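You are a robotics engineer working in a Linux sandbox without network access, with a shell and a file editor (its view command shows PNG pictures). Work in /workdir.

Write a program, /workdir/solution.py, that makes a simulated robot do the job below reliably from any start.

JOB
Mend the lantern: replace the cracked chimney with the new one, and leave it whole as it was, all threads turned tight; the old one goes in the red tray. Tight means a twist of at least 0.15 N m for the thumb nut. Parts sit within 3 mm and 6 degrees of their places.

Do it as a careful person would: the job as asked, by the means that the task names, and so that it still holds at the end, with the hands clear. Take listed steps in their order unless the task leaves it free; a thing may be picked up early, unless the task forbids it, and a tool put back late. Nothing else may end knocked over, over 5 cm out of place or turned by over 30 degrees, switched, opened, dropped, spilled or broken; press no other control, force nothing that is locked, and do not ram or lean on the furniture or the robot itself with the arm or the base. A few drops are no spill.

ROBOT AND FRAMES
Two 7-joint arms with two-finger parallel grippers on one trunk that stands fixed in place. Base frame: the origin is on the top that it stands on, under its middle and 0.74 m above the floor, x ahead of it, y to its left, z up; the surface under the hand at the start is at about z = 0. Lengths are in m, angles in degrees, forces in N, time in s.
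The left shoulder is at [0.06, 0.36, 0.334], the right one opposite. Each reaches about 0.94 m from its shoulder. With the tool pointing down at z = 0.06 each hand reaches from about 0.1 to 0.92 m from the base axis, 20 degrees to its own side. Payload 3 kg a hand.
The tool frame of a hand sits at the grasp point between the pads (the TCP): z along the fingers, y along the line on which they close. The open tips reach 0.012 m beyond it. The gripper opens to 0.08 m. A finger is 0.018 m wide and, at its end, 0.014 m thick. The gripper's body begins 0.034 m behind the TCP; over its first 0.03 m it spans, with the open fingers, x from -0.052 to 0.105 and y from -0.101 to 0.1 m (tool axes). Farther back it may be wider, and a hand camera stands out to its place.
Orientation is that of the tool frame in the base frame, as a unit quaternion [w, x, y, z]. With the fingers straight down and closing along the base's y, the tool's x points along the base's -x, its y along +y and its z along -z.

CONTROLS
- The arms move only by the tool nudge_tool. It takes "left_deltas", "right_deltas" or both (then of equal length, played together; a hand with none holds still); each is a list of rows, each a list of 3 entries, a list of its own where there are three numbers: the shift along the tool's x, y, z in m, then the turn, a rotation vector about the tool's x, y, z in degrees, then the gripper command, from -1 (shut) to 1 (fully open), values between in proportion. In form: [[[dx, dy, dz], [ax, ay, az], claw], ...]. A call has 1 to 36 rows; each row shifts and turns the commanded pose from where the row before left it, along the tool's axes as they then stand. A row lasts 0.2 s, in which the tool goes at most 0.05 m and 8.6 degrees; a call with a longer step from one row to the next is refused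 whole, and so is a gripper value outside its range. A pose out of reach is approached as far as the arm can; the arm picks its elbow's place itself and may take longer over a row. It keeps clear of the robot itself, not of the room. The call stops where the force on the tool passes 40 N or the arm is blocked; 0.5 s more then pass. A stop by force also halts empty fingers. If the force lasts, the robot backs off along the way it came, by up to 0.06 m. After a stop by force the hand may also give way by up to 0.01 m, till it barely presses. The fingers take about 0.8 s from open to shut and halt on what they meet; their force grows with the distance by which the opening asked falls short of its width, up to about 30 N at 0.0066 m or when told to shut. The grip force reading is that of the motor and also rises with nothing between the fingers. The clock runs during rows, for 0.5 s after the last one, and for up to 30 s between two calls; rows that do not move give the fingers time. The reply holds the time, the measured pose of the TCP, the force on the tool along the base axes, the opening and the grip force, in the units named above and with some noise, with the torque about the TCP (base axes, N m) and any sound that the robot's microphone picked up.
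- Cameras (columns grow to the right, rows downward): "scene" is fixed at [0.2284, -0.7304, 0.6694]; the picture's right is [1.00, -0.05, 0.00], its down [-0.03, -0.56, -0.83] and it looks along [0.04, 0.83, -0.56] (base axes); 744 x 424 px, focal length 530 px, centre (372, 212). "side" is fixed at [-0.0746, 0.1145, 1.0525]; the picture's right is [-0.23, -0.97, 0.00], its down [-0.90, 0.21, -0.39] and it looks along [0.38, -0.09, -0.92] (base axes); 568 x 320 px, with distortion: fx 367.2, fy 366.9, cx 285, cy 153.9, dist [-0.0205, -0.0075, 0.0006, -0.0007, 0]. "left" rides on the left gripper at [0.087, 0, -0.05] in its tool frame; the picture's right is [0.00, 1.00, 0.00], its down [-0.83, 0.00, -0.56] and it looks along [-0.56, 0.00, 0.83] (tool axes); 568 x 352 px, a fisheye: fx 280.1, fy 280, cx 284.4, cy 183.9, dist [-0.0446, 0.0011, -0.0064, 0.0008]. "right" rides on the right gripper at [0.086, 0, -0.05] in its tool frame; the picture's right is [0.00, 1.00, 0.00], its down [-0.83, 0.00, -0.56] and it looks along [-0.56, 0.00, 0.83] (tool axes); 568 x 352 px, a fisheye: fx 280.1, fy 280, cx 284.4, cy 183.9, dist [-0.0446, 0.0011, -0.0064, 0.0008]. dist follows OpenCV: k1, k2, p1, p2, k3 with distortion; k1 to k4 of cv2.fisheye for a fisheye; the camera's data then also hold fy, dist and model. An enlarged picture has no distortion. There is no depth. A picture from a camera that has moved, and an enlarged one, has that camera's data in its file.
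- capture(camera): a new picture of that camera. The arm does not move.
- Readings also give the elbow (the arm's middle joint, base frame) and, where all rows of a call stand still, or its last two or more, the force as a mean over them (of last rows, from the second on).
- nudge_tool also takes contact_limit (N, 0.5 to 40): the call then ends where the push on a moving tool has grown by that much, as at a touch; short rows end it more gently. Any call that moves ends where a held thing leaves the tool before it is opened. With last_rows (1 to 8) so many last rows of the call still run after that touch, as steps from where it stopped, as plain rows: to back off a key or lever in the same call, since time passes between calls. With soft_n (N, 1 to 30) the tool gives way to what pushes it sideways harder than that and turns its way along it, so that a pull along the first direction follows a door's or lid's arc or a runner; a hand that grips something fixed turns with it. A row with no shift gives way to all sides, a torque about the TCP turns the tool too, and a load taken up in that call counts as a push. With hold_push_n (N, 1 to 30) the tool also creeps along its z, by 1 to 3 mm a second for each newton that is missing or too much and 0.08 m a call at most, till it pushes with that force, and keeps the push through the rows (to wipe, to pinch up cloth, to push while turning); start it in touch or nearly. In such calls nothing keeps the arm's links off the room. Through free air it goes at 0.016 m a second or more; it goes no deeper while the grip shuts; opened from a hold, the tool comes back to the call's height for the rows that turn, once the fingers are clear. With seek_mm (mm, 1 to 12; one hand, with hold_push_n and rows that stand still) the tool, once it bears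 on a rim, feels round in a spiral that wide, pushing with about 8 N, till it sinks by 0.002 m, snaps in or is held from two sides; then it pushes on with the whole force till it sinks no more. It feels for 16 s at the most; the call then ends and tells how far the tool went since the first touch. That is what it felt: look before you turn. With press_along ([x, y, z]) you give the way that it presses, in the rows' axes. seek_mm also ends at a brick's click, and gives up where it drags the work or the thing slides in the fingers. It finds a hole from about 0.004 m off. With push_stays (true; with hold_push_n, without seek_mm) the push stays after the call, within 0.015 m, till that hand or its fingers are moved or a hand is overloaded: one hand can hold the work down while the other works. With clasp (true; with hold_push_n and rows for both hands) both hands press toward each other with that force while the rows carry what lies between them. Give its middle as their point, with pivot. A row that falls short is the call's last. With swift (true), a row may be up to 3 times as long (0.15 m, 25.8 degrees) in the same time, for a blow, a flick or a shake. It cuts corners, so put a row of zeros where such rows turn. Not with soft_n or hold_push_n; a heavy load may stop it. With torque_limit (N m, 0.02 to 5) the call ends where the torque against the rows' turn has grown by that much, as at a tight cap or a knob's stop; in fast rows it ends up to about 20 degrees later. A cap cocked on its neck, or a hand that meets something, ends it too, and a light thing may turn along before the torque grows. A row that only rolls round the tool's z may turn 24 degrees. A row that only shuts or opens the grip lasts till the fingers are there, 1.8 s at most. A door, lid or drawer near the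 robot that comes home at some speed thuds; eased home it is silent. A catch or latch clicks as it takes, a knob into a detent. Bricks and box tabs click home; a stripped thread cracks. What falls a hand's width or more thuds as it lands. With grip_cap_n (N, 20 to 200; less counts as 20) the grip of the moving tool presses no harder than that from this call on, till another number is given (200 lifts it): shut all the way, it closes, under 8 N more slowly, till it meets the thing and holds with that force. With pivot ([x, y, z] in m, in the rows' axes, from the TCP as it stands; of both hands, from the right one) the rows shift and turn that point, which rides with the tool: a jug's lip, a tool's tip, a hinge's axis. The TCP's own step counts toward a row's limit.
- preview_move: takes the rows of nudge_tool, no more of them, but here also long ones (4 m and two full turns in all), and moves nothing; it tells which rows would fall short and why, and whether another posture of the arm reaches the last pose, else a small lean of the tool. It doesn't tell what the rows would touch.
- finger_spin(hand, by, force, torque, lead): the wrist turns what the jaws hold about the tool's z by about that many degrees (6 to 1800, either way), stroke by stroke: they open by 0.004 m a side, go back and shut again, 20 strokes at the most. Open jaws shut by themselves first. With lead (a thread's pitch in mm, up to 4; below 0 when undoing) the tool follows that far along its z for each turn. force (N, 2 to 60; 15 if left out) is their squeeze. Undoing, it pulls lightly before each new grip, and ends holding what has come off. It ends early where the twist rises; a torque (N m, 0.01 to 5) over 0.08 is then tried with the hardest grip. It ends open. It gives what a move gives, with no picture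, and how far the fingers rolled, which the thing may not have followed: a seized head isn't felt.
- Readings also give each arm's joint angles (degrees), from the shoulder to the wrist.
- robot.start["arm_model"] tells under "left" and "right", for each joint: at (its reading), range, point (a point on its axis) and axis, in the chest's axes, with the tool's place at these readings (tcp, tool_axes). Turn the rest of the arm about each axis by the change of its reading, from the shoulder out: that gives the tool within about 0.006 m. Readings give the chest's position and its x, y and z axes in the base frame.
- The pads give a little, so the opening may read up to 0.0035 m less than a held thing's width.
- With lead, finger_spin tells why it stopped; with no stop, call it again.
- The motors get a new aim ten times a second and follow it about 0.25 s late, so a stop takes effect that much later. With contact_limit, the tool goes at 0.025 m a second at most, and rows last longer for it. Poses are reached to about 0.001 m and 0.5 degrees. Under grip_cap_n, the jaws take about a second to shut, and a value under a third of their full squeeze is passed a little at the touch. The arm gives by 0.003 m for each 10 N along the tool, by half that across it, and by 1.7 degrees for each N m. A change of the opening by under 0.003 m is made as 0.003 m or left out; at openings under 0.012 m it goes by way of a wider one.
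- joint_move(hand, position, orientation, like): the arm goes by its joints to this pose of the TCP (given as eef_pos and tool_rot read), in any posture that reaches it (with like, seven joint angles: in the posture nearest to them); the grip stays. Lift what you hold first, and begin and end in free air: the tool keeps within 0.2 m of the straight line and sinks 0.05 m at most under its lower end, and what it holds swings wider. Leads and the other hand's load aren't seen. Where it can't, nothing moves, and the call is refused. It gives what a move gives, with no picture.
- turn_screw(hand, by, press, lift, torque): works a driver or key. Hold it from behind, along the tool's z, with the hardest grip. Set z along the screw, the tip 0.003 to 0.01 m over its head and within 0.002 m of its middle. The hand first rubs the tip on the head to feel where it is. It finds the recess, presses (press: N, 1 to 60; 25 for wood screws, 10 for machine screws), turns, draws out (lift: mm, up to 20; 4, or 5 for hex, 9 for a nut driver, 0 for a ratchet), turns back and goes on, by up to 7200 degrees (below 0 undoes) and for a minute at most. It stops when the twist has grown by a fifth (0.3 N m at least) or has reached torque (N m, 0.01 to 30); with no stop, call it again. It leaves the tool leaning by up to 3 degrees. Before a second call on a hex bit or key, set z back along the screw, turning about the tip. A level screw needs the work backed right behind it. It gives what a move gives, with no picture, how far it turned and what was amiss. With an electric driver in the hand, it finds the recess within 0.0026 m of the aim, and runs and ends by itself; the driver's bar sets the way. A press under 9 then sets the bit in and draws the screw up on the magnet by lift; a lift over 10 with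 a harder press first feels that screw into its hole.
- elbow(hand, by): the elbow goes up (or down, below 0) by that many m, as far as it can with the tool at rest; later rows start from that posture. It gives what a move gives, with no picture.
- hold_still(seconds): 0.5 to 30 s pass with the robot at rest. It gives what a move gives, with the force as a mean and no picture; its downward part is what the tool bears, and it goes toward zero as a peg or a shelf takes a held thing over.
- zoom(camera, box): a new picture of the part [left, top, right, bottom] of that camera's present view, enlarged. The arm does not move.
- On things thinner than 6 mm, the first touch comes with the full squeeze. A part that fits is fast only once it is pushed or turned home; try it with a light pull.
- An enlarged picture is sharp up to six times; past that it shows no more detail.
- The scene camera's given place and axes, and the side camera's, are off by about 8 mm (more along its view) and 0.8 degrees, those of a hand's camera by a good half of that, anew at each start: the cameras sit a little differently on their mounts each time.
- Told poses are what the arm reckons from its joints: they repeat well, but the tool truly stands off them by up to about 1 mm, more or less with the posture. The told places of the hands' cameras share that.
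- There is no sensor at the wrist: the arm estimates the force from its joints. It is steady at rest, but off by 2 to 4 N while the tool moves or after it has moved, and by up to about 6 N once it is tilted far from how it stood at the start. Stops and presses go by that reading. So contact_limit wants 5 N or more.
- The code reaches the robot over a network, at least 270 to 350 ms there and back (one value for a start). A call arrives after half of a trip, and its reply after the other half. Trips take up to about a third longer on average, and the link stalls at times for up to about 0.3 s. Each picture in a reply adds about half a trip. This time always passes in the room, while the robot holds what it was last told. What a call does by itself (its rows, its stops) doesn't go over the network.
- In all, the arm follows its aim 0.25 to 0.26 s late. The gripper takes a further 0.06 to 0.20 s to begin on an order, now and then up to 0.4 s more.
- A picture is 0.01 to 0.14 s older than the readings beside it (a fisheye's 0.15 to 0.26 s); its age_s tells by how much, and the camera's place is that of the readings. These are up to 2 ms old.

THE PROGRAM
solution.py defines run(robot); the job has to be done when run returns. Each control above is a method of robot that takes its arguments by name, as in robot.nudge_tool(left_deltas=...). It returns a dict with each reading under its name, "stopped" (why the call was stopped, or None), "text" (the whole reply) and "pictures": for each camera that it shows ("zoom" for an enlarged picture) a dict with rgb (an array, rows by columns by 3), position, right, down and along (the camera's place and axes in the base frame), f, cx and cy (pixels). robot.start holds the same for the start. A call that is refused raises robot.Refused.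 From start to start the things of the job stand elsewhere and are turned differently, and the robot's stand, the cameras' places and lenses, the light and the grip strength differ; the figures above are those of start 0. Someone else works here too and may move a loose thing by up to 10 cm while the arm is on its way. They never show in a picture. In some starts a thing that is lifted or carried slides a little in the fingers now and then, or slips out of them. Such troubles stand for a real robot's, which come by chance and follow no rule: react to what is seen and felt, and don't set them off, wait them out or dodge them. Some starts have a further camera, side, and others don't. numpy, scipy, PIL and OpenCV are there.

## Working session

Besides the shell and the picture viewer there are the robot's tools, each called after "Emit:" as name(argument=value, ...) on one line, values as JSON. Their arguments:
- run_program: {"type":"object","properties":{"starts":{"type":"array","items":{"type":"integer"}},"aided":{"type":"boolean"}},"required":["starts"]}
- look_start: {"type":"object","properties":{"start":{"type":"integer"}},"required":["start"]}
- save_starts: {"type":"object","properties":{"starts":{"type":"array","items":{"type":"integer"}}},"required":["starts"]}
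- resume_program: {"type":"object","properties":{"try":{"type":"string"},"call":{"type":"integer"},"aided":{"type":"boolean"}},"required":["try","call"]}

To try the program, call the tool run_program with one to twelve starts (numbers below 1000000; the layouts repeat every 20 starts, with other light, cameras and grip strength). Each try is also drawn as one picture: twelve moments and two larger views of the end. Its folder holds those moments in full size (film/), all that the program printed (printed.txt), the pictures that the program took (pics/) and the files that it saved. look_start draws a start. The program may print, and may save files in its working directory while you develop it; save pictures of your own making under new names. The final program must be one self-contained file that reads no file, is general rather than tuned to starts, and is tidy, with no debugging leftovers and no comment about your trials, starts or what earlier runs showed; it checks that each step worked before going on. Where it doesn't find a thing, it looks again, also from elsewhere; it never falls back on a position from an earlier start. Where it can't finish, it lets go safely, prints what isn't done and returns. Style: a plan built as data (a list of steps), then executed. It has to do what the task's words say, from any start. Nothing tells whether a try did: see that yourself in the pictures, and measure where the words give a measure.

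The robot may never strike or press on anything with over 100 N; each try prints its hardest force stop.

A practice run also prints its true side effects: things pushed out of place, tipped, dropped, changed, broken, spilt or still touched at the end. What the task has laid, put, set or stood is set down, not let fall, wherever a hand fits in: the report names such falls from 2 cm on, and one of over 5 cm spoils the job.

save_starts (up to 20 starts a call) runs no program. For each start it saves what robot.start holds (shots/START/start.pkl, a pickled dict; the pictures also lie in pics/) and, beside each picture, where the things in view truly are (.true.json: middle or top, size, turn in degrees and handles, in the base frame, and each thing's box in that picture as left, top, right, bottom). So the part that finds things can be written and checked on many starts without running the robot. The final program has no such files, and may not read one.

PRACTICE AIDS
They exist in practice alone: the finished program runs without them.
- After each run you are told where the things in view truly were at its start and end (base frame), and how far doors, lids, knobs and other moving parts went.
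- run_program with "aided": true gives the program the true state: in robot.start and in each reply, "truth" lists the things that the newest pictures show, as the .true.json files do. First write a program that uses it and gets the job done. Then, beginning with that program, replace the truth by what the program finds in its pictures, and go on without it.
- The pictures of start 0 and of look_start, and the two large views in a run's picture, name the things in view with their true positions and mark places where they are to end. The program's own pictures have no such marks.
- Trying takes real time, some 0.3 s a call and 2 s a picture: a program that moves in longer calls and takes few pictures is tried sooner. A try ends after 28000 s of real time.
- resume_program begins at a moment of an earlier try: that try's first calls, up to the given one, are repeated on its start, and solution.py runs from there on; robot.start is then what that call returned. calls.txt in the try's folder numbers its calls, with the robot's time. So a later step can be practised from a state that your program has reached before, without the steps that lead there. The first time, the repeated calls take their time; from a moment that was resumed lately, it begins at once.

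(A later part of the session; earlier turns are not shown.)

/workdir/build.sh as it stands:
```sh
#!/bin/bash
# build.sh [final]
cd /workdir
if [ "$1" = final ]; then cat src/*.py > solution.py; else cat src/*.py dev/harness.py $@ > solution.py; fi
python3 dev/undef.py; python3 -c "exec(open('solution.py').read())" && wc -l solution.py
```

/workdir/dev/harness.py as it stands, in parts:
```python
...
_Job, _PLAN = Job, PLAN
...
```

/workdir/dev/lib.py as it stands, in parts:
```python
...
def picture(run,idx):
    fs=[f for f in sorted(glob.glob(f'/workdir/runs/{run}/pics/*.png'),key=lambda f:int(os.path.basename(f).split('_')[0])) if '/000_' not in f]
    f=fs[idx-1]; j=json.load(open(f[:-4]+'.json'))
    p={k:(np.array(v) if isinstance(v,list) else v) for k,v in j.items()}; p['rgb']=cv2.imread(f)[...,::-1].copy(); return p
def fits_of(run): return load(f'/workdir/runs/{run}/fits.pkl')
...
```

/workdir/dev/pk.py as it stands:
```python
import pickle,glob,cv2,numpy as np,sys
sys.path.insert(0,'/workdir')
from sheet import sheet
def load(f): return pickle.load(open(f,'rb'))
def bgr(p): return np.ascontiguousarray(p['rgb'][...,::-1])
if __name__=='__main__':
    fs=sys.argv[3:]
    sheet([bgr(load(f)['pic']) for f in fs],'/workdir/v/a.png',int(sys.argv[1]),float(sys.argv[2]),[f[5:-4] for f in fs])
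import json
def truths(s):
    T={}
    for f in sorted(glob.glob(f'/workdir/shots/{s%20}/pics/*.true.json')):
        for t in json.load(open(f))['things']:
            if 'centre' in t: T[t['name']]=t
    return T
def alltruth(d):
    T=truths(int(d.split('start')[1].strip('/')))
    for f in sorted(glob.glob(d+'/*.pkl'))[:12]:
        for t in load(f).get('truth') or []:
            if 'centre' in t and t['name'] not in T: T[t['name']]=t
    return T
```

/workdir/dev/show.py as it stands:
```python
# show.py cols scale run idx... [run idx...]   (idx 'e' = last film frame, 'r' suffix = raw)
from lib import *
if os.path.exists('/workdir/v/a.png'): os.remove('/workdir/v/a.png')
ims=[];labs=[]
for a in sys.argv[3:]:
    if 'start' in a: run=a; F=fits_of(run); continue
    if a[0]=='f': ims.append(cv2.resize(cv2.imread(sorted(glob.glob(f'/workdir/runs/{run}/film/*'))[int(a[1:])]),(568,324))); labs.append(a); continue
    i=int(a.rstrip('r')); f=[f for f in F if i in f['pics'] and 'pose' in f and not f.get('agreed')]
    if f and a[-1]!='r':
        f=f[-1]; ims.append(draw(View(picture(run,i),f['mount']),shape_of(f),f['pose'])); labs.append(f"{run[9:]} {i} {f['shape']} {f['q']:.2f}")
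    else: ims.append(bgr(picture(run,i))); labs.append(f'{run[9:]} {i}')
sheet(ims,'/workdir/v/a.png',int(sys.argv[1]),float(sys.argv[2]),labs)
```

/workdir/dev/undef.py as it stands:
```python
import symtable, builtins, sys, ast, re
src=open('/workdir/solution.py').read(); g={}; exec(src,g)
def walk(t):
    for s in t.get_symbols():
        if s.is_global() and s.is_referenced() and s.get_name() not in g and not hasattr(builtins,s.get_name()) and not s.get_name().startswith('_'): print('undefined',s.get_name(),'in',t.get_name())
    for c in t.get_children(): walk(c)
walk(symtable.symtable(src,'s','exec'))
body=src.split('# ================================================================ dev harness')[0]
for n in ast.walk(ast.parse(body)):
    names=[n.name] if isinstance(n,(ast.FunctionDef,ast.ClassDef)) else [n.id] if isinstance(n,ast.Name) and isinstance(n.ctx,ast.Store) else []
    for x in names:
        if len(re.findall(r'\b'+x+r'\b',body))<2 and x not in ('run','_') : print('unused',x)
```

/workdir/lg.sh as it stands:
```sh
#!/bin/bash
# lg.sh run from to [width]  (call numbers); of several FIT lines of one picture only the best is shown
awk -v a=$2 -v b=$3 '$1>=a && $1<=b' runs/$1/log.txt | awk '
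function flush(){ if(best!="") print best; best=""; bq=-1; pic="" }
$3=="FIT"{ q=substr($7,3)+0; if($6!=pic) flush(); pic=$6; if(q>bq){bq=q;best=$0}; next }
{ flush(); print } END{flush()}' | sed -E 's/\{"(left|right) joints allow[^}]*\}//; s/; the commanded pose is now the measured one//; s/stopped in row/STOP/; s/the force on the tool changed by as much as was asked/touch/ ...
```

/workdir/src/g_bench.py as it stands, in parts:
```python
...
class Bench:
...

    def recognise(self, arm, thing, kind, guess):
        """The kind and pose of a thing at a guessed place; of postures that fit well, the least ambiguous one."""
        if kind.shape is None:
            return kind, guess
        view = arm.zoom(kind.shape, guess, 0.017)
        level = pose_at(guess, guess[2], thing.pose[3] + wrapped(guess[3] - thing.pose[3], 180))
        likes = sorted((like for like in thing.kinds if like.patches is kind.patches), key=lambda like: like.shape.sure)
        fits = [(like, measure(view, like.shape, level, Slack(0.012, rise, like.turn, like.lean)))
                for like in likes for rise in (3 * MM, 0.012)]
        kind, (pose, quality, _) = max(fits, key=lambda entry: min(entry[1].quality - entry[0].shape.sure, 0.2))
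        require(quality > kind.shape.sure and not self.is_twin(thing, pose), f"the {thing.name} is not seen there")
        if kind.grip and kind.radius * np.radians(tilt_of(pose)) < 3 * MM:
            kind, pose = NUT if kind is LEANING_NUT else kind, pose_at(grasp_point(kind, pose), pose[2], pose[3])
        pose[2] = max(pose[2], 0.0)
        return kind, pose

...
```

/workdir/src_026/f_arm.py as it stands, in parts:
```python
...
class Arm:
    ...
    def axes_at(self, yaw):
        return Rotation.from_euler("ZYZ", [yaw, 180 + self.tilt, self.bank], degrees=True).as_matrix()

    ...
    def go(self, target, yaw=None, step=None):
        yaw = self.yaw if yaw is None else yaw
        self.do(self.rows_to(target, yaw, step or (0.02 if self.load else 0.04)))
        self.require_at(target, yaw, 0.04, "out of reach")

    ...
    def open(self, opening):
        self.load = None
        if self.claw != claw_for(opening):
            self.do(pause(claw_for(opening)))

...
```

```bash
cd /workdir && ./lg.sh 026_start57 340 353 250 | grep -v "not seen there"; ./lg.sh 026_start52 308 318 250 | grep -v "not seen there"; python3 dev/show.py 4 0.55 026_start57 100r 101 106 110 119 120 125 f-1
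```

```text
 340 725.7 l 17 cl9 [607.0,256.5,137.4] y19.9 t-55 j7=-67.9 F [-1.1,1.2,-1.6] gap 0.0577 19.6 
 341 729.8 l 17 cl5 [607.0,256.6,109.2] y19.8 t-55 j7=-58.0 F [-0.4,-0.1,1.5] gap 0.0577 19.1 STOP 17 (left hand): touch; the commanded pose now lies on the row's line,as far along as the tool got 
 342 731.2 l 1 d[0.0] [607.0,256.5,109.1] y19.8 t-55 j7=-58.0 F [-0.5,0.1,1.3] gap 0.0798 0.1 
 343 733.1 l 5 [575.9,245.1,132.3] y19.7 t-55 j7=-57.7 F [0.5,0.5,-1.8] gap 0.0798 0.0 
 344 734.9 l 5 [576.8,245.3,301.6] y20.2 t-55 j7=-64.5 F [-2.1,-0.4,-0.6] gap 0.0798 0.0 
 345 736.5 l 7 [576.9,246.0,300.7] y19.8 j7=-126.2 F [-0.3,0.2,-1.3] gap 0.0798 0.1 {'left hand out of reach,approached as far as the arm can': 'row 3 (row 3: joint 5,6 at its end (1 is at the shoulder); short by 0.002 m and 4.0 degrees)',"left joint
 346 737.5 l 5 [576.0,246.7,299.6] y19.9 j7=-126.0 F [0.3,0.8,0.0] gap 0.0798 0.1 {'left hand out of reach,approached as far as the arm can': 'row 1 (row 1: joint 5,6 at its end (1 is at the shoulder); short by 0.001 m and 7.0 degrees)',"left joints 
 347 738.6 l 8 [576.1,246.9,298.6] y19.7 j7=-126.7 F [-0.6,0.4,0.5] gap 0.0798 0.1 {'left hand out of reach,approached as far as the arm can': 'row 1 (row 1: joint 5,6 at its end (1 is at the shoulder); short by 0.004 m and 5.0 degrees)',"left joints
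 348 738.6 FIT top_rim pic 131 q=0.91 [617.3,261.2,0.9,36.1] 
 349 740.2 l 5 [576.1,247.0,298.6] y19.7 j7=-126.8 F [-0.7,0.1,0.6] gap 0.0798 0.0 {'left hand out of reach,approached as far as the arm can': 'row 1 (row 1: joint 5,6 at its end (1 is at the shoulder); short by 0.001 m and 7.0 degrees)',"left joints
 350 741.2 l 8 [576.8,248.3,296.5] y19.8 j7=-127.0 F [-0.6,0.2,2.7] gap 0.0798 0.0 {'left hand out of reach,approached as far as the arm can': 'row 1 (row 1: joint 5,6 at its end (1 is at the shoulder); short by 0.005 m and 5.0 degrees)',"left joints
 350 741.2 TROUBLE the left hand does not get to its place: out of reach
 351 742.3 l 5 [575.6,248.6,296.8] y19.8 j7=-127.1 F [-0.3,0.9,0.9] gap 0.0798 0.0 {'left hand out of reach,approached as far as the arm can': 'row 1 (row 1: joint 5,6 at its end (1 is at the shoulder); short by 0.002 m and 7.0 degrees)',"left joints
 352 743.3 l 5 [575.9,248.7,295.5] y19.8 j7=-127.1 F [0.7,0.7,1.5] gap 0.0798 0.1 {'left hand out of reach,approached as far as the arm can': 'row 1 (row 1: joint 5,6 at its end (1 is at the shoulder); short by 0.002 m and 7.0 degrees)',"left joints 
 353 744.5 l 16 [575.7,234.4,294.8] y14.5 j7=-132.1 F [-1.5,0.0,-0.7] gap 0.0798 0.0 {'left hand out of reach,approached as far as the arm can': 'row 2 (row 2: joint 5,6 at its end (1 is at the shoulder); short by 0.016 m and 6.0 degrees)',"left join
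 353 744.5 TROUBLE the left hand does not get to its place: out of reach
 308 708.8 r 11 [358.5,-500.5,449.1] y69.9 j7=-100.6 F [-1.8,-0.4,2.3] gap 0.0119 0.1 
 309 714.0 l 22 [315.8,-341.1,304.0] y-10.6 j7=72.9 F [-0.2,1.2,0.6] gap 0.032 0.0 
 310 714.0 FIT lying pic 112 q=0.46 [313.4,-332.5,23.3,-11.0,15.1,1.3] err [-7.6,1.5,30.3] -72 tilt 74.0
 311 714.0 FIT lying pic 113 q=0.49 [312.7,-332.8,29.9,-11.4,14.3,0.6] err [-8.3,1.2,36.9] -72 tilt 74.0
 312 719.4 l 3 [334.4,-243.7,304.5] y-10.6 j7=70.4 F [-0.4,1.1,-1.0] gap 0.032 0.0 
 313 719.4 FIT lying pic 114 q=0.39 [311.4,-332.0,24.1,-11.6,15.5,-0.6] err [-9.6,2.0,31.1] -73 tilt 74.0
 313 719.4 AGREED [313.2,-331.4,26.1,-11.5,14.4,3.2] err [-7.8,2.6,33.1] -72 tilt 74.0
 314 722.4 l 1 d[0.0] [334.4,-242.5,304.1] y-10.6 j7=70.4 F [-0.1,1.3,-0.2] gap 0.0799 0.2 
 315 723.9 l 3 [369.4,-346.8,303.9] y-11.2 j7=65.7 F [0.1,0.8,0.7] gap 0.0799 0.0 
 316 725.4 l 5 [368.4,-345.2,303.6] y-11.4 t35 j7=60.4 F [-0.7,0.5,-0.1] gap 0.0799 0.1 {'left hand out of reach,approached as far as the arm can': 'row 2 (row 2: the arm is stretched; short by 0.001 m and 6.0 degrees)',"left joints allow a turn abou
 317 729.6 l 26 cl9 [368.4,-343.1,224.3] y-11.4 t35 j7=54.8 F [-1.3,0.1,2.0] gap 0.0799 0.0 {'left hand out of reach,approached as far as the arm can': 'row 9 (row 9: the arm is stretched; short by 0.01 m and 1.0 degrees)',"left joints allow a turn a
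 317 729.6 TROUBLE the left hand does not get to its place: out of reach
 318 730.7 l 3 [367.8,-342.7,225.7] y-11.3 t35 j7=54.8 F [-2.0,0.6,2.1] gap 0.0799 0.0 {'left hand out of reach,approached as far as the arm can': 'row 1 (row 1: the arm is stretched; short by 0.025 m and 6.0 degrees)',"left joints allow a turn about
 318 730.7 TROUBLE the left hand does not get to its place: out of reach
```

View /workdir/v/a.png

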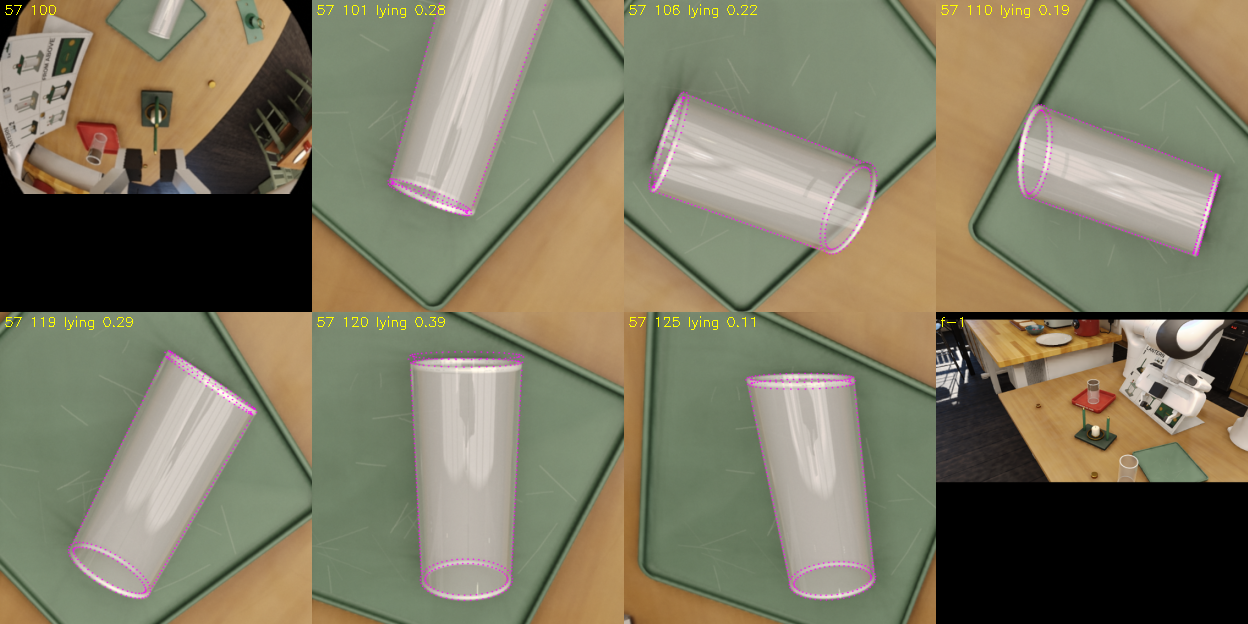

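```bash
cd /workdir && cat > dev/x_preview.py <<'EOF'

def run(robot):
    job = _Job(robot); arm = job.arms['left']; f = open('out.txt', 'w')
    def show(tag, r): print(tag, {k: v for k, v in r.items() if k not in ('pictures', 'truth', 'arm_model')}, file=f); f.flush()
    like = robot.start['left_joint angles']
    def rows(*legs):
        out = []; save = arm.aim, arm.aim_axes, arm.yaw, arm.tilt
        for p, yaw, tilt in legs:
            arm.tilt = tilt; R = arm.axes_at(yaw)
            out.append([((np.array(p) - arm.aim) @ arm.aim_axes).round(4).tolist(), Rotation.from_matrix(arm.aim_axes.T @ R).as_rotvec(degrees=True).round(1).tolist(), 1])
            arm.aim, arm.aim_axes = np.array(p), R
        arm.aim, arm.aim_axes, arm.yaw, arm.tilt = save
        return out
    for tag, legs in [('ok', [((0.5, 0.3, 0.3), -40, 0), ((0.5, 0.3, 0.3), -40, 35), ((0.5, 0.3, 0.1), -40, 35)]),
                      ('far', [((0.37, -0.345, 0.3), -11, 0), ((0.37, -0.345, 0.3), -11, 35), ((0.37, -0.345, 0.05), -11, 35)]),
                      ('wrist', [((0.6, 0.25, 0.3), 20, 0), ((0.6, 0.25, 0.3), 20, -55), ((0.6, 0.25, 0.11), 20, -55), ((0.58, 0.25, 0.3), 20, -55), ((0.58, 0.25, 0.3), 20, 0)]),
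                      ('base', [((0.15, 0.1, 0.3), -100, 0), ((0.15, 0.1, 0.02), -100, 0)]),
                      ('twist', [((0.5, 0.3, 0.3), 100, 0), ((0.5, 0.3, 0.3), 170, 0)])]:
        t0 = _time.time(); show(tag, robot.preview_move(left_deltas=rows(*legs))); print('took', _time.time() - t0, file=f)
    arm.go(np.array([0.6, 0.3, 0.36]), -40)
    q = Rotation.from_matrix(arm.axes_at(-70)).as_quat()[[3, 0, 1, 2]].round(4).tolist()
    t0 = _time.time(); show('jm', robot.joint_move(hand='left', position=[0.36, 0.5, 0.45], orientation=q, like=like)); print('took', _time.time() - t0, file=f)
    print(robot.start['arm_model']['left'], file=f)
EOF
./build.sh dev/x_preview.py | tail -1
```

```text
1612 solution.py
```

Emit:
run_program(starts=[0], aided=true)

```text
start 0: the program ran to its end; ended at 7 s after 7 calls; force stops 0; side effects: none; picture: runs/027_start0/film.png
truly, at the start (base frame, m): lantern foot middle [0.21, 0.037, 0.077], turned -95.0 degrees; new chimney middle [0.341, -0.267, 0.067], turned -102.0 degrees; lantern hood middle [0.21, 0.037, 0.179], turned -95.0 degrees; thumb nut middle [0.214, 0.092, 0.153], turned -95.0 degrees; thumb nut middle [0.205, -0.019, 0.153], turned -95.0 degrees; cracked chimney middle [0.21, 0.037, 0.08], turned -95.0 degrees; red tray top [0.363, 0.279, 0.005], turned -105.0 degrees; lantern leaflet middle [0.595, -0.075, 0.133], turned -93.0 degrees; red tray middle [0.363, 0.279, 0.015], turned -105.0 degrees; spares tray middle [0.318, -0.231, 0.006], turned -102.0 degrees
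truly, at the end (base frame, m): lantern foot middle [0.21, 0.037, 0.077], turned -95.0 degrees; new chimney middle [0.341, -0.267, 0.067], turned -102.0 degrees; lantern hood middle [0.21, 0.037, 0.179], turned -95.0 degrees; thumb nut middle [0.214, 0.092, 0.153], turned -95.0 degrees; thumb nut middle [0.205, -0.019, 0.153], turned -95.0 degrees; cracked chimney middle [0.21, 0.037, 0.08], turned -95.0 degrees; red tray top [0.363, 0.279, 0.005], turned -105.0 degrees; lantern leaflet middle [0.595, -0.075, 0.133], turned -93.0 degrees; blender speed dial middle [0.497, 0.8, 0.27], turned to 0.0 degrees (shut 0.0, open 120.0); breakfast plate middle [0.345, 0.78, 0.196], turned 0.0 degrees; spares tray middle [0.318, -0.231, 0.006], turned -102.0 degrees; blender middle [0.59, 0.8, 0.26], turned -90.0 degrees
truly, parts that move: blender speed dial turns from 0 (shut) to 120 (open) degrees: 0 at the start, 0 to 0 on the way, 0 at the end
```

```bash
cd /workdir && cut -c1-1500 runs/027_start0/out.txt
```

```text
ok {'stopped': None, 'text': 'every row is in reach', 'every row is in reach': ''}
took 0.2891995906829834
far {'stopped': None, 'text': 'left hand would fall short: row 1, 2, 3 (row 1: the arm would meet the other arm; short by 0.297 m and 5.0 degrees; no clear posture reaches the last pose from here; it does with the tool turned by [-21.0, -18.0, 12.0] degrees about the base axes)', 'left hand would fall short': 'row 1, 2, 3 (row 1: the arm would meet the other arm; short by 0.297 m and 5.0 degrees; no clear posture reaches the last pose from here; it does with the tool turned by [-21.0, -18.0, 12.0] degrees about the base axes)'}
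took 0.712601900100708
wrist {'stopped': None, 'text': 'every row is in reach', 'every row is in reach': ''}
took 0.6193296909332275
base {'stopped': None, 'text': 'every row is in reach', 'every row is in reach': ''}
took 0.2948009967803955
twist {'stopped': None, 'text': 'left hand would fall short: row 2 (row 2: joint 2, 7 at its end (1 is at the shoulder); short by 0.002 m and 4.0 degrees; another posture of the arm reaches the last pose)', 'left hand would fall short': 'row 2 (row 2: joint 2, 7 at its end (1 is at the shoulder); short by 0.002 m and 4.0 degrees; another posture of the arm reaches the last pose)'}
took 0.5609261989593506
jm {'stopped': None, 'text': 't: 6.4\nleft_eef_pos: [0.3596, 0.5002, 0.4497]\nleft_tool_rot: [0.0, 0.573, 0.82, -0.001]\nleft_ft_force: [-0.3, -0.2, 0.6]\nleft_wrist_torque: [0.05, -0.1, 0.12]\nleft_finger_gap: 0.08\nleft_finger_force: 0.0\nleft_joint angles: [43.7, -65.0, -40.8, 135.7, -36.9, 100.2, -53.8]\nleft_elbow: [-0.0908, 0.579, 0.5241]\nright_eef_pos: [0.4955, -0.1811, 0.3692]\nright_tool_rot: [0.0, 0.0, 1.0, 0.0]\nright_ft_force: [0.2, -0.1, -0.1]\nright_wrist_torque: [0.01, 0.02, -0.03]\nright_finger_gap: 0.08\nright_finger_force: 0.0\nright_joint angles: [14.2, -14.9, 7.6, 129.3, 2.1, 65.5, 20.6]\nright_elbow: [0.055, -0.3499, 0.6598]\nchest position: [0.0001, -0.0001, 0.3339]\nchest axes: [[1.0, 0.0, 0.0], [0.0, 1.0, 0.0], [0.0, 0.0, 1.0]]', 't': 6.4, 'left_eef_pos': [0.3596, 0.5002, 0.4497], 'left_tool_rot': [0.0, 0.573, 0.82, -0.001], 'left_ft_force': [-0.3, -0.2, 0.6], 'left_wrist_torque': [0.05, -0.1, 0.12], 'left_finger_gap': 0.08, 'left_finger_force': 0.0, 'left_joint angles': [43.7, -65.0, -40.8, 135.7, -36.9, 100.2, -53.8], 'left_elbow': [-0.0908, 0.579, 0.5241], 'right_eef_pos': [0.4955, -0.1811, 0.3692], 'right_tool_rot':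 [0.0, 0.0, 1.0, 0.0], 'right_ft_force': [0.2, -0.1, -0.1], 'right_wrist_torque': [0.01, 0.02, -0.03], 'right_finger_gap': 0.08, 'right_finger_force': 0.0, 'right_joint angles': [14.2, -14.9, 7.6, 129.3, 2.1, 65.5, 20.6], 'right_elbow': [0.055, -0.3499, 0.6598], 'chest position': [0.0001, -0.0001, 0.3339], 'chest axes': [[1.0, 0.0, 0.0]
took 2.285097360610962
{'at': [6.21, -13.25, 6.76, 128.43, 1.66, 64.63, 12.04], 'range': [[-164.0, 164.0], [-99.0, 99.0], [-164.0, 164.0], [6.0, 174.0], [-164.0, 164.0], [-33.0, 179.0], [-209.0, 119.0]], 'point': [[0.06, 0.36, 0.0], [0.06, 0.36, 0.0], [-0.012, 0.3678, 0.3076], [0.0662, 0.3496, 0.3264], [0.4397, 0.2673, 0.2371], [0.4397, 0.2673, 0.2371], [0.526, 0.2489, 0.1303]], 'axis': [[0.0, 0.0, -1.0], [0.1082, 0.9941, 0.0], [0.2279, -0.0248, -0.9734], [0.2213, 0.9748, 0.027], [-0.8844, 0.1889, 0.4267], [0.2092, 0.9779, 0.0007], [-0.0019, -0.0003, 1.0]], 'slides': [False, False, False, False, False, False, False], 'tcp': [0.5262, 0.2489, 0.0303], 'tool_axes': [[-1.0, 0.0006, -0.0019], [0.0006, 1.0, 0.0003], [0.0019, 0.0003, -1.0]]}
```

```bash
cd /workdir && for s in 58 53 52 59 61; do echo == $s; grep "TROUBLE\|INJECT" runs/026_start$s/log.txt | grep -v "not seen there" | cut -c1-150 | head -9; done; n=$(grep "not bare" runs/026_start58/log.txt | head -1 | awk '{print $1}'); ./lg.sh 026_start58 $((n-9)) $((n+9)) 170 | grep -v "not seen there"
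```

```text
== 58
 122  238.6 INJECT first thumb nut [467.4, -65.9, 286.6]
 124  241.2 TROUBLE the first thumb nut has left the fingers
 162  343.1 TROUBLE the spot is not bare
 287  615.4 INJECT second thumb nut [637.0, 19.6, 287.2]
 289  618.5 TROUBLE the second thumb nut has left the fingers
 326  700.1 INJECT hood [630.5, 330.0, 237.6]
 328  702.8 TROUBLE the hood has left the fingers
 415  892.9 INJECT hood [648.8, 370.0, 25.6]
 417  895.4 TROUBLE the hood has left the fingers
== 53
 227  496.2 INJECT hood [665.7, 177.0, 236.7]
 229  499.0 TROUBLE the hood has left the fingers
 268  586.9 INJECT cracked chimney [722.8, -17.9, 189.3]
 270  591.1 TROUBLE the cracked chimney has left the fingers
 359  783.5 TROUBLE the first thumb nut is not seen where it should be
 375  819.3 TROUBLE the right hand does not get to its place: it does not settle
 385  852.8 INJECT first thumb nut [481.1, 126.0, 287.5]
 387  855.9 TROUBLE the first thumb nut has left the fingers
 387  855.9 TROUBLE the first thumb nut has left the fingers
== 52
 111  227.3 INJECT first thumb nut [616.4, -197.2, 286.6]
 113  230.0 TROUBLE the first thumb nut has left the fingers
 123  255.4 TROUBLE the right hand does not get to its place: stopped in row 2 (right hand): the arm was blocked (forearm on something outside); the c
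 128  274.9 TROUBLE the right hand does not get to its place: stopped in row 2 (right hand): the arm was blocked (forearm on something outside); the c
 133  300.5 TROUBLE the left hand does not get to its place: out of reach
 254  591.9 INJECT hood [640.0, -423.8, 237.1]
 256  594.6 TROUBLE the hood has left the fingers
 293  673.0 INJECT cracked chimney [381.0, -366.5, 192.1]
 295  677.1 TROUBLE the cracked chimney has left the fingers
== 59
 205  438.4 INJECT second thumb nut [634.2, 55.8, 287.4]
 207  441.1 TROUBLE the second thumb nut has left the fingers
 264  574.1 INJECT cracked chimney [477.2, -218.8, 193.0]
 266  578.2 TROUBLE the cracked chimney has left the fingers
 306  656.5 INJECT new chimney [454.2, 16.7, 192.6]
 308  660.6 TROUBLE the new chimney has left the fingers
== 61
 279  583.2 INJECT new chimney [399.6, 275.4, 43.5]
 281  588.1 TROUBLE the new chimney has left the fingers
 325  677.9 INJECT hood [612.6, 285.2, 288.6]
 327  680.3 TROUBLE the hood has left the fingers
 372  774.9 TROUBLE the right arm was stopped: stopped in row 2 (right hand): the held thing left the tool; the commanded pose is now the measured one
 372  774.9 TROUBLE the first thumb nut has left the fingers
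 388  809.1 TROUBLE the right arm was stopped: stopped in row 12 (right hand): the held thing left the tool; the commanded pose is now the measured on
 388  809.1 TROUBLE the first thumb nut has left the fingers
 153 312.6 l 6 [449.4,200.3,450.4] y-89.9 t-90 j7=-79.2 F [-0.4,-2.7,1.6] gap 0.0327 0.1 
 154 316.0 l 13 [450.2,199.7,450.7] y-90.0 j7=-67.4 F [0.5,0.5,2.2] gap 0.0327 0.0 
 155 318.8 r 10 [450.2,-200.0,449.9] y90.1 t-90 j7=-167.2 F [-3.6,1.1,-2.7] gap 0.0228 40.0 
 156 322.2 r 13 [450.7,-200.4,449.8] y89.7 j7=-71.4 F [-0.9,-1.2,0.5] gap 0.0228 40.0 
 157 324.8 l 8 [358.9,499.6,449.8] y-70.0 j7=-79.1 F [0.6,-0.9,1.3] gap 0.0327 0.1 
 157 324.8 SPOT right -1 [360.0,-210.0,0.0] 42
 158 327.5 r 9 [360.8,-210.5,301.0] y41.5 j7=-26.6 F [-2.1,-0.2,0.2] gap 0.0228 40.2 
 159 327.5 FIT nut pic 58 q=0.87 [359.4,-210.5,287.6,41.5,0.1,-0.1] err [-0.6,1.5,0.6] -18 tilt 1.0
 160 329.0 r 1 d[1.3,-0.0,0.0] [361.5,-209.6,301.3] y41.6 j7=-26.7 F [-1.9,-0.4,0.2] gap 0.0228 40.1 
 161 341.0 r 28 cl9 [361.3,-210.1,24.5] y41.6 j7=14.2 F [-0.6,-1.6,-0.3] gap 0.0228 39.8 
 162 343.1 r 9 cl5 [361.7,-208.7,18.4] y41.6 j7=15.6 F [1.5,1.2,0.1] gap 0.0228 40.1 STOP 6 (right hand): touch; the commanded pose now lies on the row's line,as far alon
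 162 343.1 TROUBLE the spot is not bare
 163 346.9 r 15 [361.1,-211.1,301.7] y41.7 j7=-31.8 F [-0.5,-0.9,-0.2] gap 0.0228 39.7 
 163 346.9 SPOT right 54 [640.0,-260.0,0.0] 55
 164 350.8 r 15 [639.8,-262.2,301.7] y54.8 j7=-42.6 F [-1.4,-2.6,1.5] gap 0.0228 40.4 
 165 350.8 FIT nut pic 59 q=0.84 [638.9,-262.6,287.3,54.8,-0.2,0.2] err [-0.1,1.4,0.3] -17 tilt 0.0
 166 352.3 r 1 d[0.9,0.4,0.0] [640.6,-261.6,302.0] y54.8 j7=-42.5 F [-1.0,-2.6,1.7] gap 0.0228 39.9 
 167 364.3 r 28 cl9 [641.1,-260.9,25.5] y54.7 j7=-32.0 F [-0.7,-0.9,0.1] gap 0.0228 40.0 
 168 366.8 r 9 cl5 [641.0,-260.4,14.4] y54.7 j7=-31.6 F [-0.7,-0.6,0.1] gap 0.0228 40.2 STOP 9 (right hand): touch; the commanded pose now lies on the row's line,as far a
 169 368.0 r 1 d[0.0] [641.0,-260.4,14.3] y54.7 j7=-31.6 F [-0.7,-0.6,-0.3] gap 0.0327 0.1 
 170 369.8 r 5 [640.4,-261.2,54.6] y54.7 j7=-33.1 F [0.6,-1.2,-0.9] gap 0.0327 0.0 
 171 372.1 r 7 [640.4,-261.2,302.6] y54.7 j7=-42.3 F [-0.6,-0.6,-0.8] gap 0.0327 0.2 
 171 372.1 SPOT left 54 [650.0,30.0,0.0] -74
 171 372.1 SPOT right 54 [640.0,-260.0,0.0] 55
```

```bash
cd /workdir && ./lg.sh 026_start53 350 378 170 | grep -v "not seen there"
```

```text
 350 753.1 FIT hood pic 123 q=0.85 [456.4,121.8,142.0,157.6] err [0.4,-0.2,-0.0] -0 tilt 0.0
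 351 753.1 FIT hood pic 124 q=0.74 [456.3,121.9,142.1,157.6,0.2,-0.1] err [0.3,-0.1,0.1] -0 tilt 0.0
 352 756.1 l 4 [455.8,121.8,302.3] y-112.6 j7=-94.4 F [-1.2,0.9,-0.3] gap 0.0238 0.0 
 353 756.1 FIT hood pic 125 q=0.80 [456.1,121.7,142.0,157.7,0.1,0.1] err [0.1,-0.3,0.0] -0 tilt 0.0
 353 756.1 AGREED [456.2,121.9,142.4,157.7,0.1,-0.1] err [0.2,-0.1,0.4] -0 tilt 0.0
 353 756.1 ===== start the first thumb nut on its stud
 354 760.6 l 11 [362.0,498.7,450.0] y-70.2 j7=-101.8 F [-1.2,-0.9,-0.9] gap 0.0238 0.0 
 355 765.4 r 16 [605.4,52.3,303.8] y121.8 j7=-81.9 F [-1.7,0.2,-2.8] gap 0.0801 0.1 
 356 765.4 FIT nut pic 126 q=0.98 [609.2,51.3,-1.9,1.7] err [-0.8,0.3,-1.9] 16 tilt 0.0
 357 771.1 r 1 d[0.0] [605.4,52.2,303.6] y121.8 j7=-81.9 F [-1.9,0.1,-2.7] gap 0.0319 0.0 
 358 783.5 r 29 cl9 [605.8,53.0,16.1] y122.0 j7=-78.5 F [-1.7,-0.4,-1.5] gap 0.0319 0.1 
 359 783.5 FIT nut pic 127 q=0.05 [614.5,44.3,1.9,1.7] err [-21.5,-101.7,1.9] 16 tilt 0.0
 359 783.5 TROUBLE the first thumb nut is not seen where it should be
 360 786.6 r 8 [604.6,52.6,303.1] y122.0 j7=-81.6 F [-2.0,0.7,-2.3] gap 0.0319 0.0 
 361 786.6 FIT nut pic 128 q=0.00 [610.8,43.2,2.1,1.7] err [-25.2,-102.8,2.1] 16 tilt 0.0
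 362 790.6 r 5 [605.9,53.8,371.0] y81.8 j7=-42.8 F [-2.0,0.1,-3.3] gap 0.0319 0.0 
 363 790.6 SCAN NUT [129] [636.7,141.3]:0.78 [511.7,58.8]:0.60 [654.2,-58.7]:0.57
 363 790.6 SCAN NUT [129] [614.2,173.8,146.0,0.0]:0.73 [621.7,76.3,146.0,0.0]:0.70 [731.7,13.8,146.0,0.0]:0.63
 364 790.6 FIT nut pic 130 q=0.93 [637.4,146.7,-1.5,0.0] err [1.4,0.7,-1.5] 14 tilt 0.0
 365 796.4 r 11 [633.0,148.1,304.2] y166.6 j7=-119.7 F [-1.3,-0.7,-2.3] gap 0.0319 0.1 
 366 796.4 FIT nut pic 131 q=0.93 [635.0,145.0,-1.8,0.0] err [-1.0,-1.0,-1.8] 14 tilt 0.0
 367 811.0 r 29 cl9 [634.5,148.9,17.0] y166.3 j7=-118.0 F [-2.6,0.5,-0.4] gap 0.0319 0.0 
 368 811.0 FIT nut pic 132 q=0.96 [636.1,144.8,0.2,0.0] err [0.1,-1.2,0.2] 14 tilt 0.0
 369 812.8 r 1 d[1.6,-4.1,-1.8] [635.9,147.2,17.1] y166.4 j7=-118.2 F [-2.5,0.9,-1.1] gap 0.0319 0.0 
 370 813.9 r 1 d[0.2,-2.4,-1.9] [637.4,144.4,16.2] y166.3 j7=-118.3 F [-2.2,0.7,-1.1] gap 0.0319 0.1 
 371 814.9 r 1 d[-0.8,0.2,-0.6] [637.4,144.5,16.3] y166.2 j7=-118.2 F [-2.3,0.7,-1.2] gap 0.0319 0.0 
 372 816.0 r 1 d[-0.8,0.2,-0.7] [637.3,144.7,16.5] y166.2 j7=-118.1 F [-2.2,0.6,-1.1] gap 0.0319 0.0 
 373 817.1 r 1 d[-0.7,0.1,-0.8] [636.7,144.3,16.7] y166.2 j7=-118.1 F [-2.2,0.8,-1.0] gap 0.0319 0.1 
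 374 818.2 r 1 d[-0.3,0.3,-0.9] [637.1,145.0,17.4] y166.4 j7=-118.2 F [-2.3,0.1,-1.9] gap 0.0319 0.0 
 375 819.3 r 1 d[-1.0,-0.2,-2.2] [636.4,142.3,12.4] y166.4 j7=-118.1 F [-1.5,3.8,1.4] gap 0.0316 0.0 
 375 819.3 TROUBLE the right hand does not get to its place: it does not settle
 376 821.7 r 8 [631.6,142.2,303.3] y166.7 j7=-119.9 F [-0.3,-0.9,-1.1] gap 0.0319 0.2 
 377 825.8 r 16 [632.6,147.6,302.9] y46.7 j7=-4.3 F [-1.2,-0.4,-1.8] gap 0.0319 0.2 
 378 825.8 FIT nut pic 133 q=0.90 [636.1,144.0,-2.4,0.0] err [1.1,0.0,-2.4] 10 tilt 0.0
```

```bash
cd /workdir && cat > dev/qs2.py <<'EOF'
from lib import *
import collections
D=collections.defaultdict(list)
for run in sorted(os.listdir('/workdir/runs')):
    if run[:3] not in sys.argv[1:]: continue
    try: F=fits_of(run)
    except Exception: continue
    best={}
    for f in F:
        if 'pose' not in f or f.get('agreed') or f['truth'] is None: continue
        k=(f['pics'][0],f['shape'],f['cell'])
        if k not in best or f['q']>best[k]['q']: best[k]=f
    for f in best.values():
        t=f['truth']; d=np.hypot(*(f['pose'][:2]-t[:2])); tilt=t[4]
        cls='up' if tilt<12 else 'lean' if tilt<60 else 'side' if tilt<135 else 'down'
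        near=d<(0.012 if f['shape'] not in('hood','lying') else 0.04)
        D[(f['shape'],round(f['cell']*1e3,1),f['by'].split('<')[0].replace('<listcomp>','recognise')[:9] or 'rec',cls if near else 'none')].append(f['q'])
for k in sorted(D):
    v=np.array(D[k]); print(k,len(v),np.percentile(v,[0,5,50,95,100]).round(2))
EOF
python3 dev/qs2.py 024 025 026 | grep -v "stud\|_rim"
```

```text
('foot', 2.0, 'recognise', 'up') 76 [0.39 0.4  0.56 0.75 0.78]
('foot', 2.0, 'sight_aga', 'up') 36 [0.35 0.4  0.63 0.72 0.78]
('hood', 2.0, 'calibrate', 'up') 240 [0.47 0.62 0.78 0.87 0.91]
('hood', 2.0, 'recognise', 'none') 37 [0.01 0.03 0.33 0.42 0.43]
('hood', 2.0, 'recognise', 'side') 2 [0.04 0.04 0.06 0.08 0.09]
('hood', 2.0, 'recognise', 'up') 255 [0.54 0.63 0.82 0.97 0.98]
('hood', 2.0, 'sight_aga', 'none') 13 [0.12 0.13 0.24 0.31 0.31]
('hood', 2.0, 'sight_aga', 'up') 94 [0.38 0.55 0.76 0.9  0.98]
('hood', 2.0, 'sight_loa', 'up') 28 [0.4  0.45 0.5  0.58 0.65]
('hung', 2.0, 'sight_loa', 'up') 12 [0.67 0.7  0.76 0.81 0.84]
('lying', 1.5, 'recognise', 'none') 9 [0.05 0.06 0.15 0.26 0.26]
('lying', 1.5, 'recognise', 'side') 20 [0.   0.03 0.36 0.47 0.48]
('lying', 1.5, 'sight_aga', 'side') 8 [0.11 0.18 0.36 0.45 0.49]
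('nut', 0.7, 'meet_nut', 'up') 67 [0.83 0.83 0.92 0.99 1.  ]
('nut', 0.7, 'recognise', 'down') 6 [0.79 0.8  0.82 0.85 0.85]
('nut', 0.7, 'recognise', 'lean') 4 [0.37 0.37 0.44 0.55 0.56]
('nut', 0.7, 'recognise', 'none') 29 [0.   0.   0.15 0.28 0.3 ]
('nut', 0.7, 'recognise', 'side') 13 [0.2  0.23 0.36 0.41 0.41]
('nut', 0.7, 'recognise', 'up') 223 [0.08 0.69 0.93 0.98 1.  ]
('nut', 0.7, 'sight_aga', 'none') 3 [0.05 0.05 0.1  0.12 0.12]
('nut', 0.7, 'sight_aga', 'up') 2501 [0.08 0.88 0.93 0.97 1.  ]
('nut', 0.7, 'sight_loa', 'down') 4 [0.7  0.71 0.75 0.87 0.89]
('nut', 0.7, 'sight_loa', 'lean') 1 [0.78 0.78 0.78 0.78 0.78]
('nut', 0.7, 'sight_loa', 'up') 161 [0.37 0.79 0.86 0.91 0.93]
('nut', 1.2, 'recognise', 'down') 6 [0.91 0.91 0.93 0.95 0.96]
('nut', 1.2, 'recognise', 'lean') 4 [0.5  0.53 0.71 0.73 0.73]
('nut', 1.2, 'recognise', 'none') 30 [0.   0.   0.17 0.53 0.59]
('nut', 1.2, 'recognise', 'side') 14 [0.23 0.24 0.29 0.46 0.46]
('nut', 1.2, 'recognise', 'up') 221 [0.22 0.54 0.84 0.96 1.  ]
('nut', 1.2, 'sight_aga', 'lean') 1 [0.85 0.85 0.85 0.85 0.85]
('on_edge', 1.2, 'recognise', 'down') 6 [0.22 0.23 0.28 0.33 0.35]
('on_edge', 1.2, 'recognise', 'lean') 4 [0.27 0.28 0.33 0.37 0.38]
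('on_edge', 1.2, 'recognise', 'none') 29 [0.   0.   0.19 0.47 0.5 ]
('on_edge', 1.2, 'recognise', 'side') 14 [0.64 0.65 0.77 0.89 0.9 ]
('on_edge', 1.2, 'recognise', 'up') 222 [0.22 0.26 0.34 0.45 0.5 ]
('on_edge', 1.2, 'sight_aga', 'side') 3 [0.71 0.71 0.71 0.72 0.72]
('upturned', 0.7, 'recognise', 'down') 6 [0.83 0.83 0.85 0.96 0.97]
('upturned', 0.7, 'recognise', 'lean') 4 [0.29 0.3  0.36 0.39 0.4 ]
('upturned', 0.7, 'recognise', 'none') 29 [0.   0.   0.11 0.23 0.35]
('upturned', 0.7, 'recognise', 'side') 13 [0.26 0.27 0.36 0.47 0.48]
('upturned', 0.7, 'recognise', 'up') 223 [0.16 0.34 0.42 0.5  0.54]
('upturned', 0.7, 'sight_aga', 'down') 2 [0.96 0.96 0.97 0.97 0.97]
```

```bash
cd /workdir && ./lg.sh 026_start54 303 342 150 | grep "FIT\|SCAN" | cut -c1-130; ./lg.sh 026_start62 430 466 150 | grep "FIT\|SCAN" | cut -c1-130
```

```text
 305 652.8 SCAN HOOD [112] [553.8,211.3,0.0,140.0]:0.57 [278.8,48.8,0.0,100.0]:0.51 [283.8,-3.7,0.0,100.0]:0.50
 305 652.8 SCAN HOOD [112] [323.8,81.3,142.0,90.0]:0.64 [266.3,76.3,142.0,90.0]:0.64 [296.3,36.3,142.0,0.0]:0.52
 306 652.8 FIT hood pic 113 q=0.43 [318.1,72.6,122.3,95.3,-3.1,2.1] err [-230.9,-168.4,153.3] -43 tilt 116.0
 308 656.0 FIT hood pic 114 q=0.03 [302.2,63.8,122.0,100.2,1.7,0.1] err [-246.8,-177.2,153.0] -38 tilt 116.0
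 310 660.2 SCAN HOOD [115] [543.8,228.8,0.0,140.0]:0.88 [503.8,261.3,0.0,140.0]:0.51 [583.8,196.3,0.0,140.0]:0.51
 310 660.2 SCAN HOOD [115] [476.3,188.8,142.0,150.0]:0.45 [523.8,171.3,142.0,160.0]:0.30 [433.8,161.3,142.0,40.0]:0.24
 311 660.2 FIT hood pic 116 q=0.09 [542.2,236.5,-7.6,137.7,0.4,2.8] err [-6.8,-4.5,23.4] -0 tilt 116.0
 312 660.2 FIT hood pic 117 q=0.04 [516.1,255.2,-0.2,137.5,0.9,4.7] err [-32.9,14.2,30.8] -1 tilt 116.0
 313 660.2 FIT hood pic 118 q=0.04 [575.9,201.2,-0.3,137.8,-0.0,4.4] err [26.9,-39.8,30.7] -0 tilt 116.0
 314 660.2 FIT hood pic 119 q=0.05 [464.6,186.7,142.3,137.4,-1.6,0.1] err [-84.4,-54.3,173.3] -1 tilt 116.0
 315 660.2 FIT hood pic 120 q=0.09 [509.3,153.5,158.8,155.0,-1.0,1.5] err [-39.7,-87.5,189.8] 17 tilt 116.0
 316 660.2 FIT hood pic 121 q=0.13 [444.4,147.6,149.7,231.4,3.2,-5.6] err [-104.6,-93.4,180.7] -87 tilt 116.0
 318 670.4 SCAN HOOD [122] [518.8,233.8,0.0,150.0]:0.52 [276.3,51.3,0.0,100.0]:0.52 [283.8,-1.2,0.0,100.0]:0.50
 318 670.4 SCAN HOOD [122] [331.3,28.8,142.0,0.0]:0.64 [326.3,86.3,142.0,0.0]:0.64 [286.3,51.3,142.0,90.0]:0.51
 319 670.4 FIT hood pic 123 q=0.40 [320.8,17.3,128.2,187.3,1.3,1.0] err [-228.2,-223.7,159.2] 49 tilt 116.0
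 321 677.0 FIT hood pic 124 q=0.04 [335.9,26.1,128.3,177.7,1.3,-0.6] err [-213.1,-214.9,159.3] 40 tilt 116.0
 327 682.3 SCAN HOOD [125,126,127,128] [252.5,-52.5,0.0,10.0]:0.52 [200.0,-57.5,0.0,10.0]:0.51 [277.5,42.5,0.0,100.0]:0.51
 327 682.3 SCAN HOOD [125,126,127,128] [190.0,95.0,142.0,100.0]:0.39 [230.0,-130.0,142.0,170.0]:0.37 [197.5,45.0,142.0,100.0]:0.30
 330 692.2 SCAN HOOD [129] [240.0,-210.0]:0.77 [287.5,-10.0,0.0,90.0]:0.58 [152.5,32.5,0.0,90.0]:0.53
 330 692.2 SCAN HOOD [129] [242.5,-10.0,142.0,10.0]:0.67 [205.0,25.0,142.0,100.0]:0.56 [235.0,-130.0,142.0,0.0]:0.43
 331 692.2 FIT hood pic 130 q=0.35 [290.7,-9.3,-9.2,96.6,-0.3,0.1] err [-258.3,-250.3,21.8] -41 tilt 116.0
 333 695.2 FIT hood pic 131 q=0.32 [289.2,-2.0,0.0,96.5,0.8,-0.2] err [-259.8,-243.0,31.0] -42 tilt 116.0
 335 697.9 FIT foot pic 132 q=0.40 [458.3,112.0,0.7,144.1] err [0.3,-0.0,0.7] -1 tilt 0.0
 337 700.8 FIT hood pic 133 q=0.32 [289.0,-2.3,0.8,96.6,0.1,-0.2] err [-260.0,-243.3,31.8] -41 tilt 116.0
 340 713.1 FIT hood pic 134 q=0.24 [295.1,-21.7,-7.9,96.7] err [-253.9,-262.7,23.1] -41 tilt 116.0
 432 945.7 SCAN HOOD [135] [339.8,-130.1,0.0,150.0]:0.43 [362.3,-175.1,0.0,130.0]:0.29 [389.8,-132.6,0.0,10.0]:0.19
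 432 945.7 SCAN HOOD [135] [479.8,59.9,142.0,80.0]:0.61 [434.8,37.4,142.0,170.0]:0.55 [399.8,74.9,142.0,90.0]:0.36
 433 945.7 FIT hood pic 136 q=0.42 [480.2,71.2,131.0,78.8,1.9,0.4] err [128.2,192.2,162.0] -77 tilt 116.0
 435 949.1 FIT hood pic 137 q=0.04 [465.8,80.4,130.9,90.4,0.6,1.7] err [113.8,201.4,161.9] -66 tilt 116.0
 437 952.7 SCAN HOOD [138] [537.3,-127.6,0.0,150.0]:0.21 [339.8,-130.1,0.0,150.0]:0.19 [564.8,-170.1,0.0,150.0]:0.19
 437 952.7 SCAN HOOD [138] [517.3,74.9,142.0,80.0]:0.63 [472.3,52.4,142.0,170.0]:0.58 [339.8,59.9,142.0,110.0]:0.44
 438 952.7 FIT hood pic 139 q=0.42 [514.7,77.1,141.2,80.6,5.5,2.4] err [162.7,198.1,172.2] -75 tilt 116.0
 440 957.0 FIT hood pic 140 q=0.01 [532.4,65.1,141.2,76.0,-0.1,0.0] err [180.4,186.1,172.2] -80 tilt 116.0
 442 961.1 SCAN HOOD [141] [552.3,-135.1,0.0,150.0]:0.25 [582.3,-175.1,0.0,130.0]:0.17 [602.3,-52.6]:0.16
 442 961.1 SCAN HOOD [141] [489.8,74.9,142.0,70.0]:0.23 [547.3,-85.1,142.0,60.0]:0.19 [517.3,-125.1,142.0,100.0]:0.11
 443 961.1 FIT hood pic 142 q=0.03 [566.2,-144.2,-21.7,-30.7,0.9,3.6] err [214.2,-23.2,9.3] -7 tilt 116.0
 444 961.1 FIT hood pic 143 q=0.04 [480.7,93.6,142.1,78.2,6.4,-0.4] err [128.7,214.6,173.1] -78 tilt 116.0
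 450 967.7 SCAN HOOD [144,145,146,147] [430.0,125.0,0.0,170.0]:0.61 [377.5,135.0,0.0,170.0]:0.60 [347.5,177.5,0.0,80.0]:0.60
 450 967.7 SCAN HOOD [144,145,146,147] [315.0,45.0,142.0,90.0]:0.36 [407.5,225.0,142.0,80.0]:0.28 [490.0,110.0,142.0,170.0]:0.28
 453 978.6 SCAN HOOD [148] [477.5,162.5,0.0,80.0]:0.52 [435.0,132.5,0.0,170.0]:0.50 [487.5,217.5,0.0,80.0]:0.50
 453 978.6 SCAN HOOD [148] [455.0,142.5,142.0,80.0]:0.60 [395.0,150.0,142.0,80.0]:0.60 [420.0,105.0,142.0,0.0]:0.48
 454 978.6 FIT hood pic 149 q=0.33 [475.3,163.0,-7.8,78.4,0.0,-0.9] err [123.3,284.0,23.2] -78 tilt 116.0
 456 981.4 FIT hood pic 150 q=0.32 [473.5,161.3,-0.2,78.5,-0.2,-0.3] err [121.5,282.3,30.8] -78 tilt 116.0
 459 991.6 FIT foot pic 151 q=0.45 [576.5,-103.9,1.0,59.1] err [-1.5,-0.9,1.0] -1 tilt 0.0
 461 995.4 FIT hood pic 152 q=0.35 [473.3,156.1,-12.2,78.2] err [121.3,277.1,18.8] -78 tilt 116.0
 465 1010.7 FIT hood pic 153 q=0.12 [476.7,138.7,-7.3,81.5] err [124.7,259.7,23.7] -75 tilt 116.0
```

```bash
cd /workdir && python3 dev/show.py 4 0.6 026_start54 112r 115r 116r 122r 026_start62 135r 138r 141r 142r
```

```text
(no output)
```

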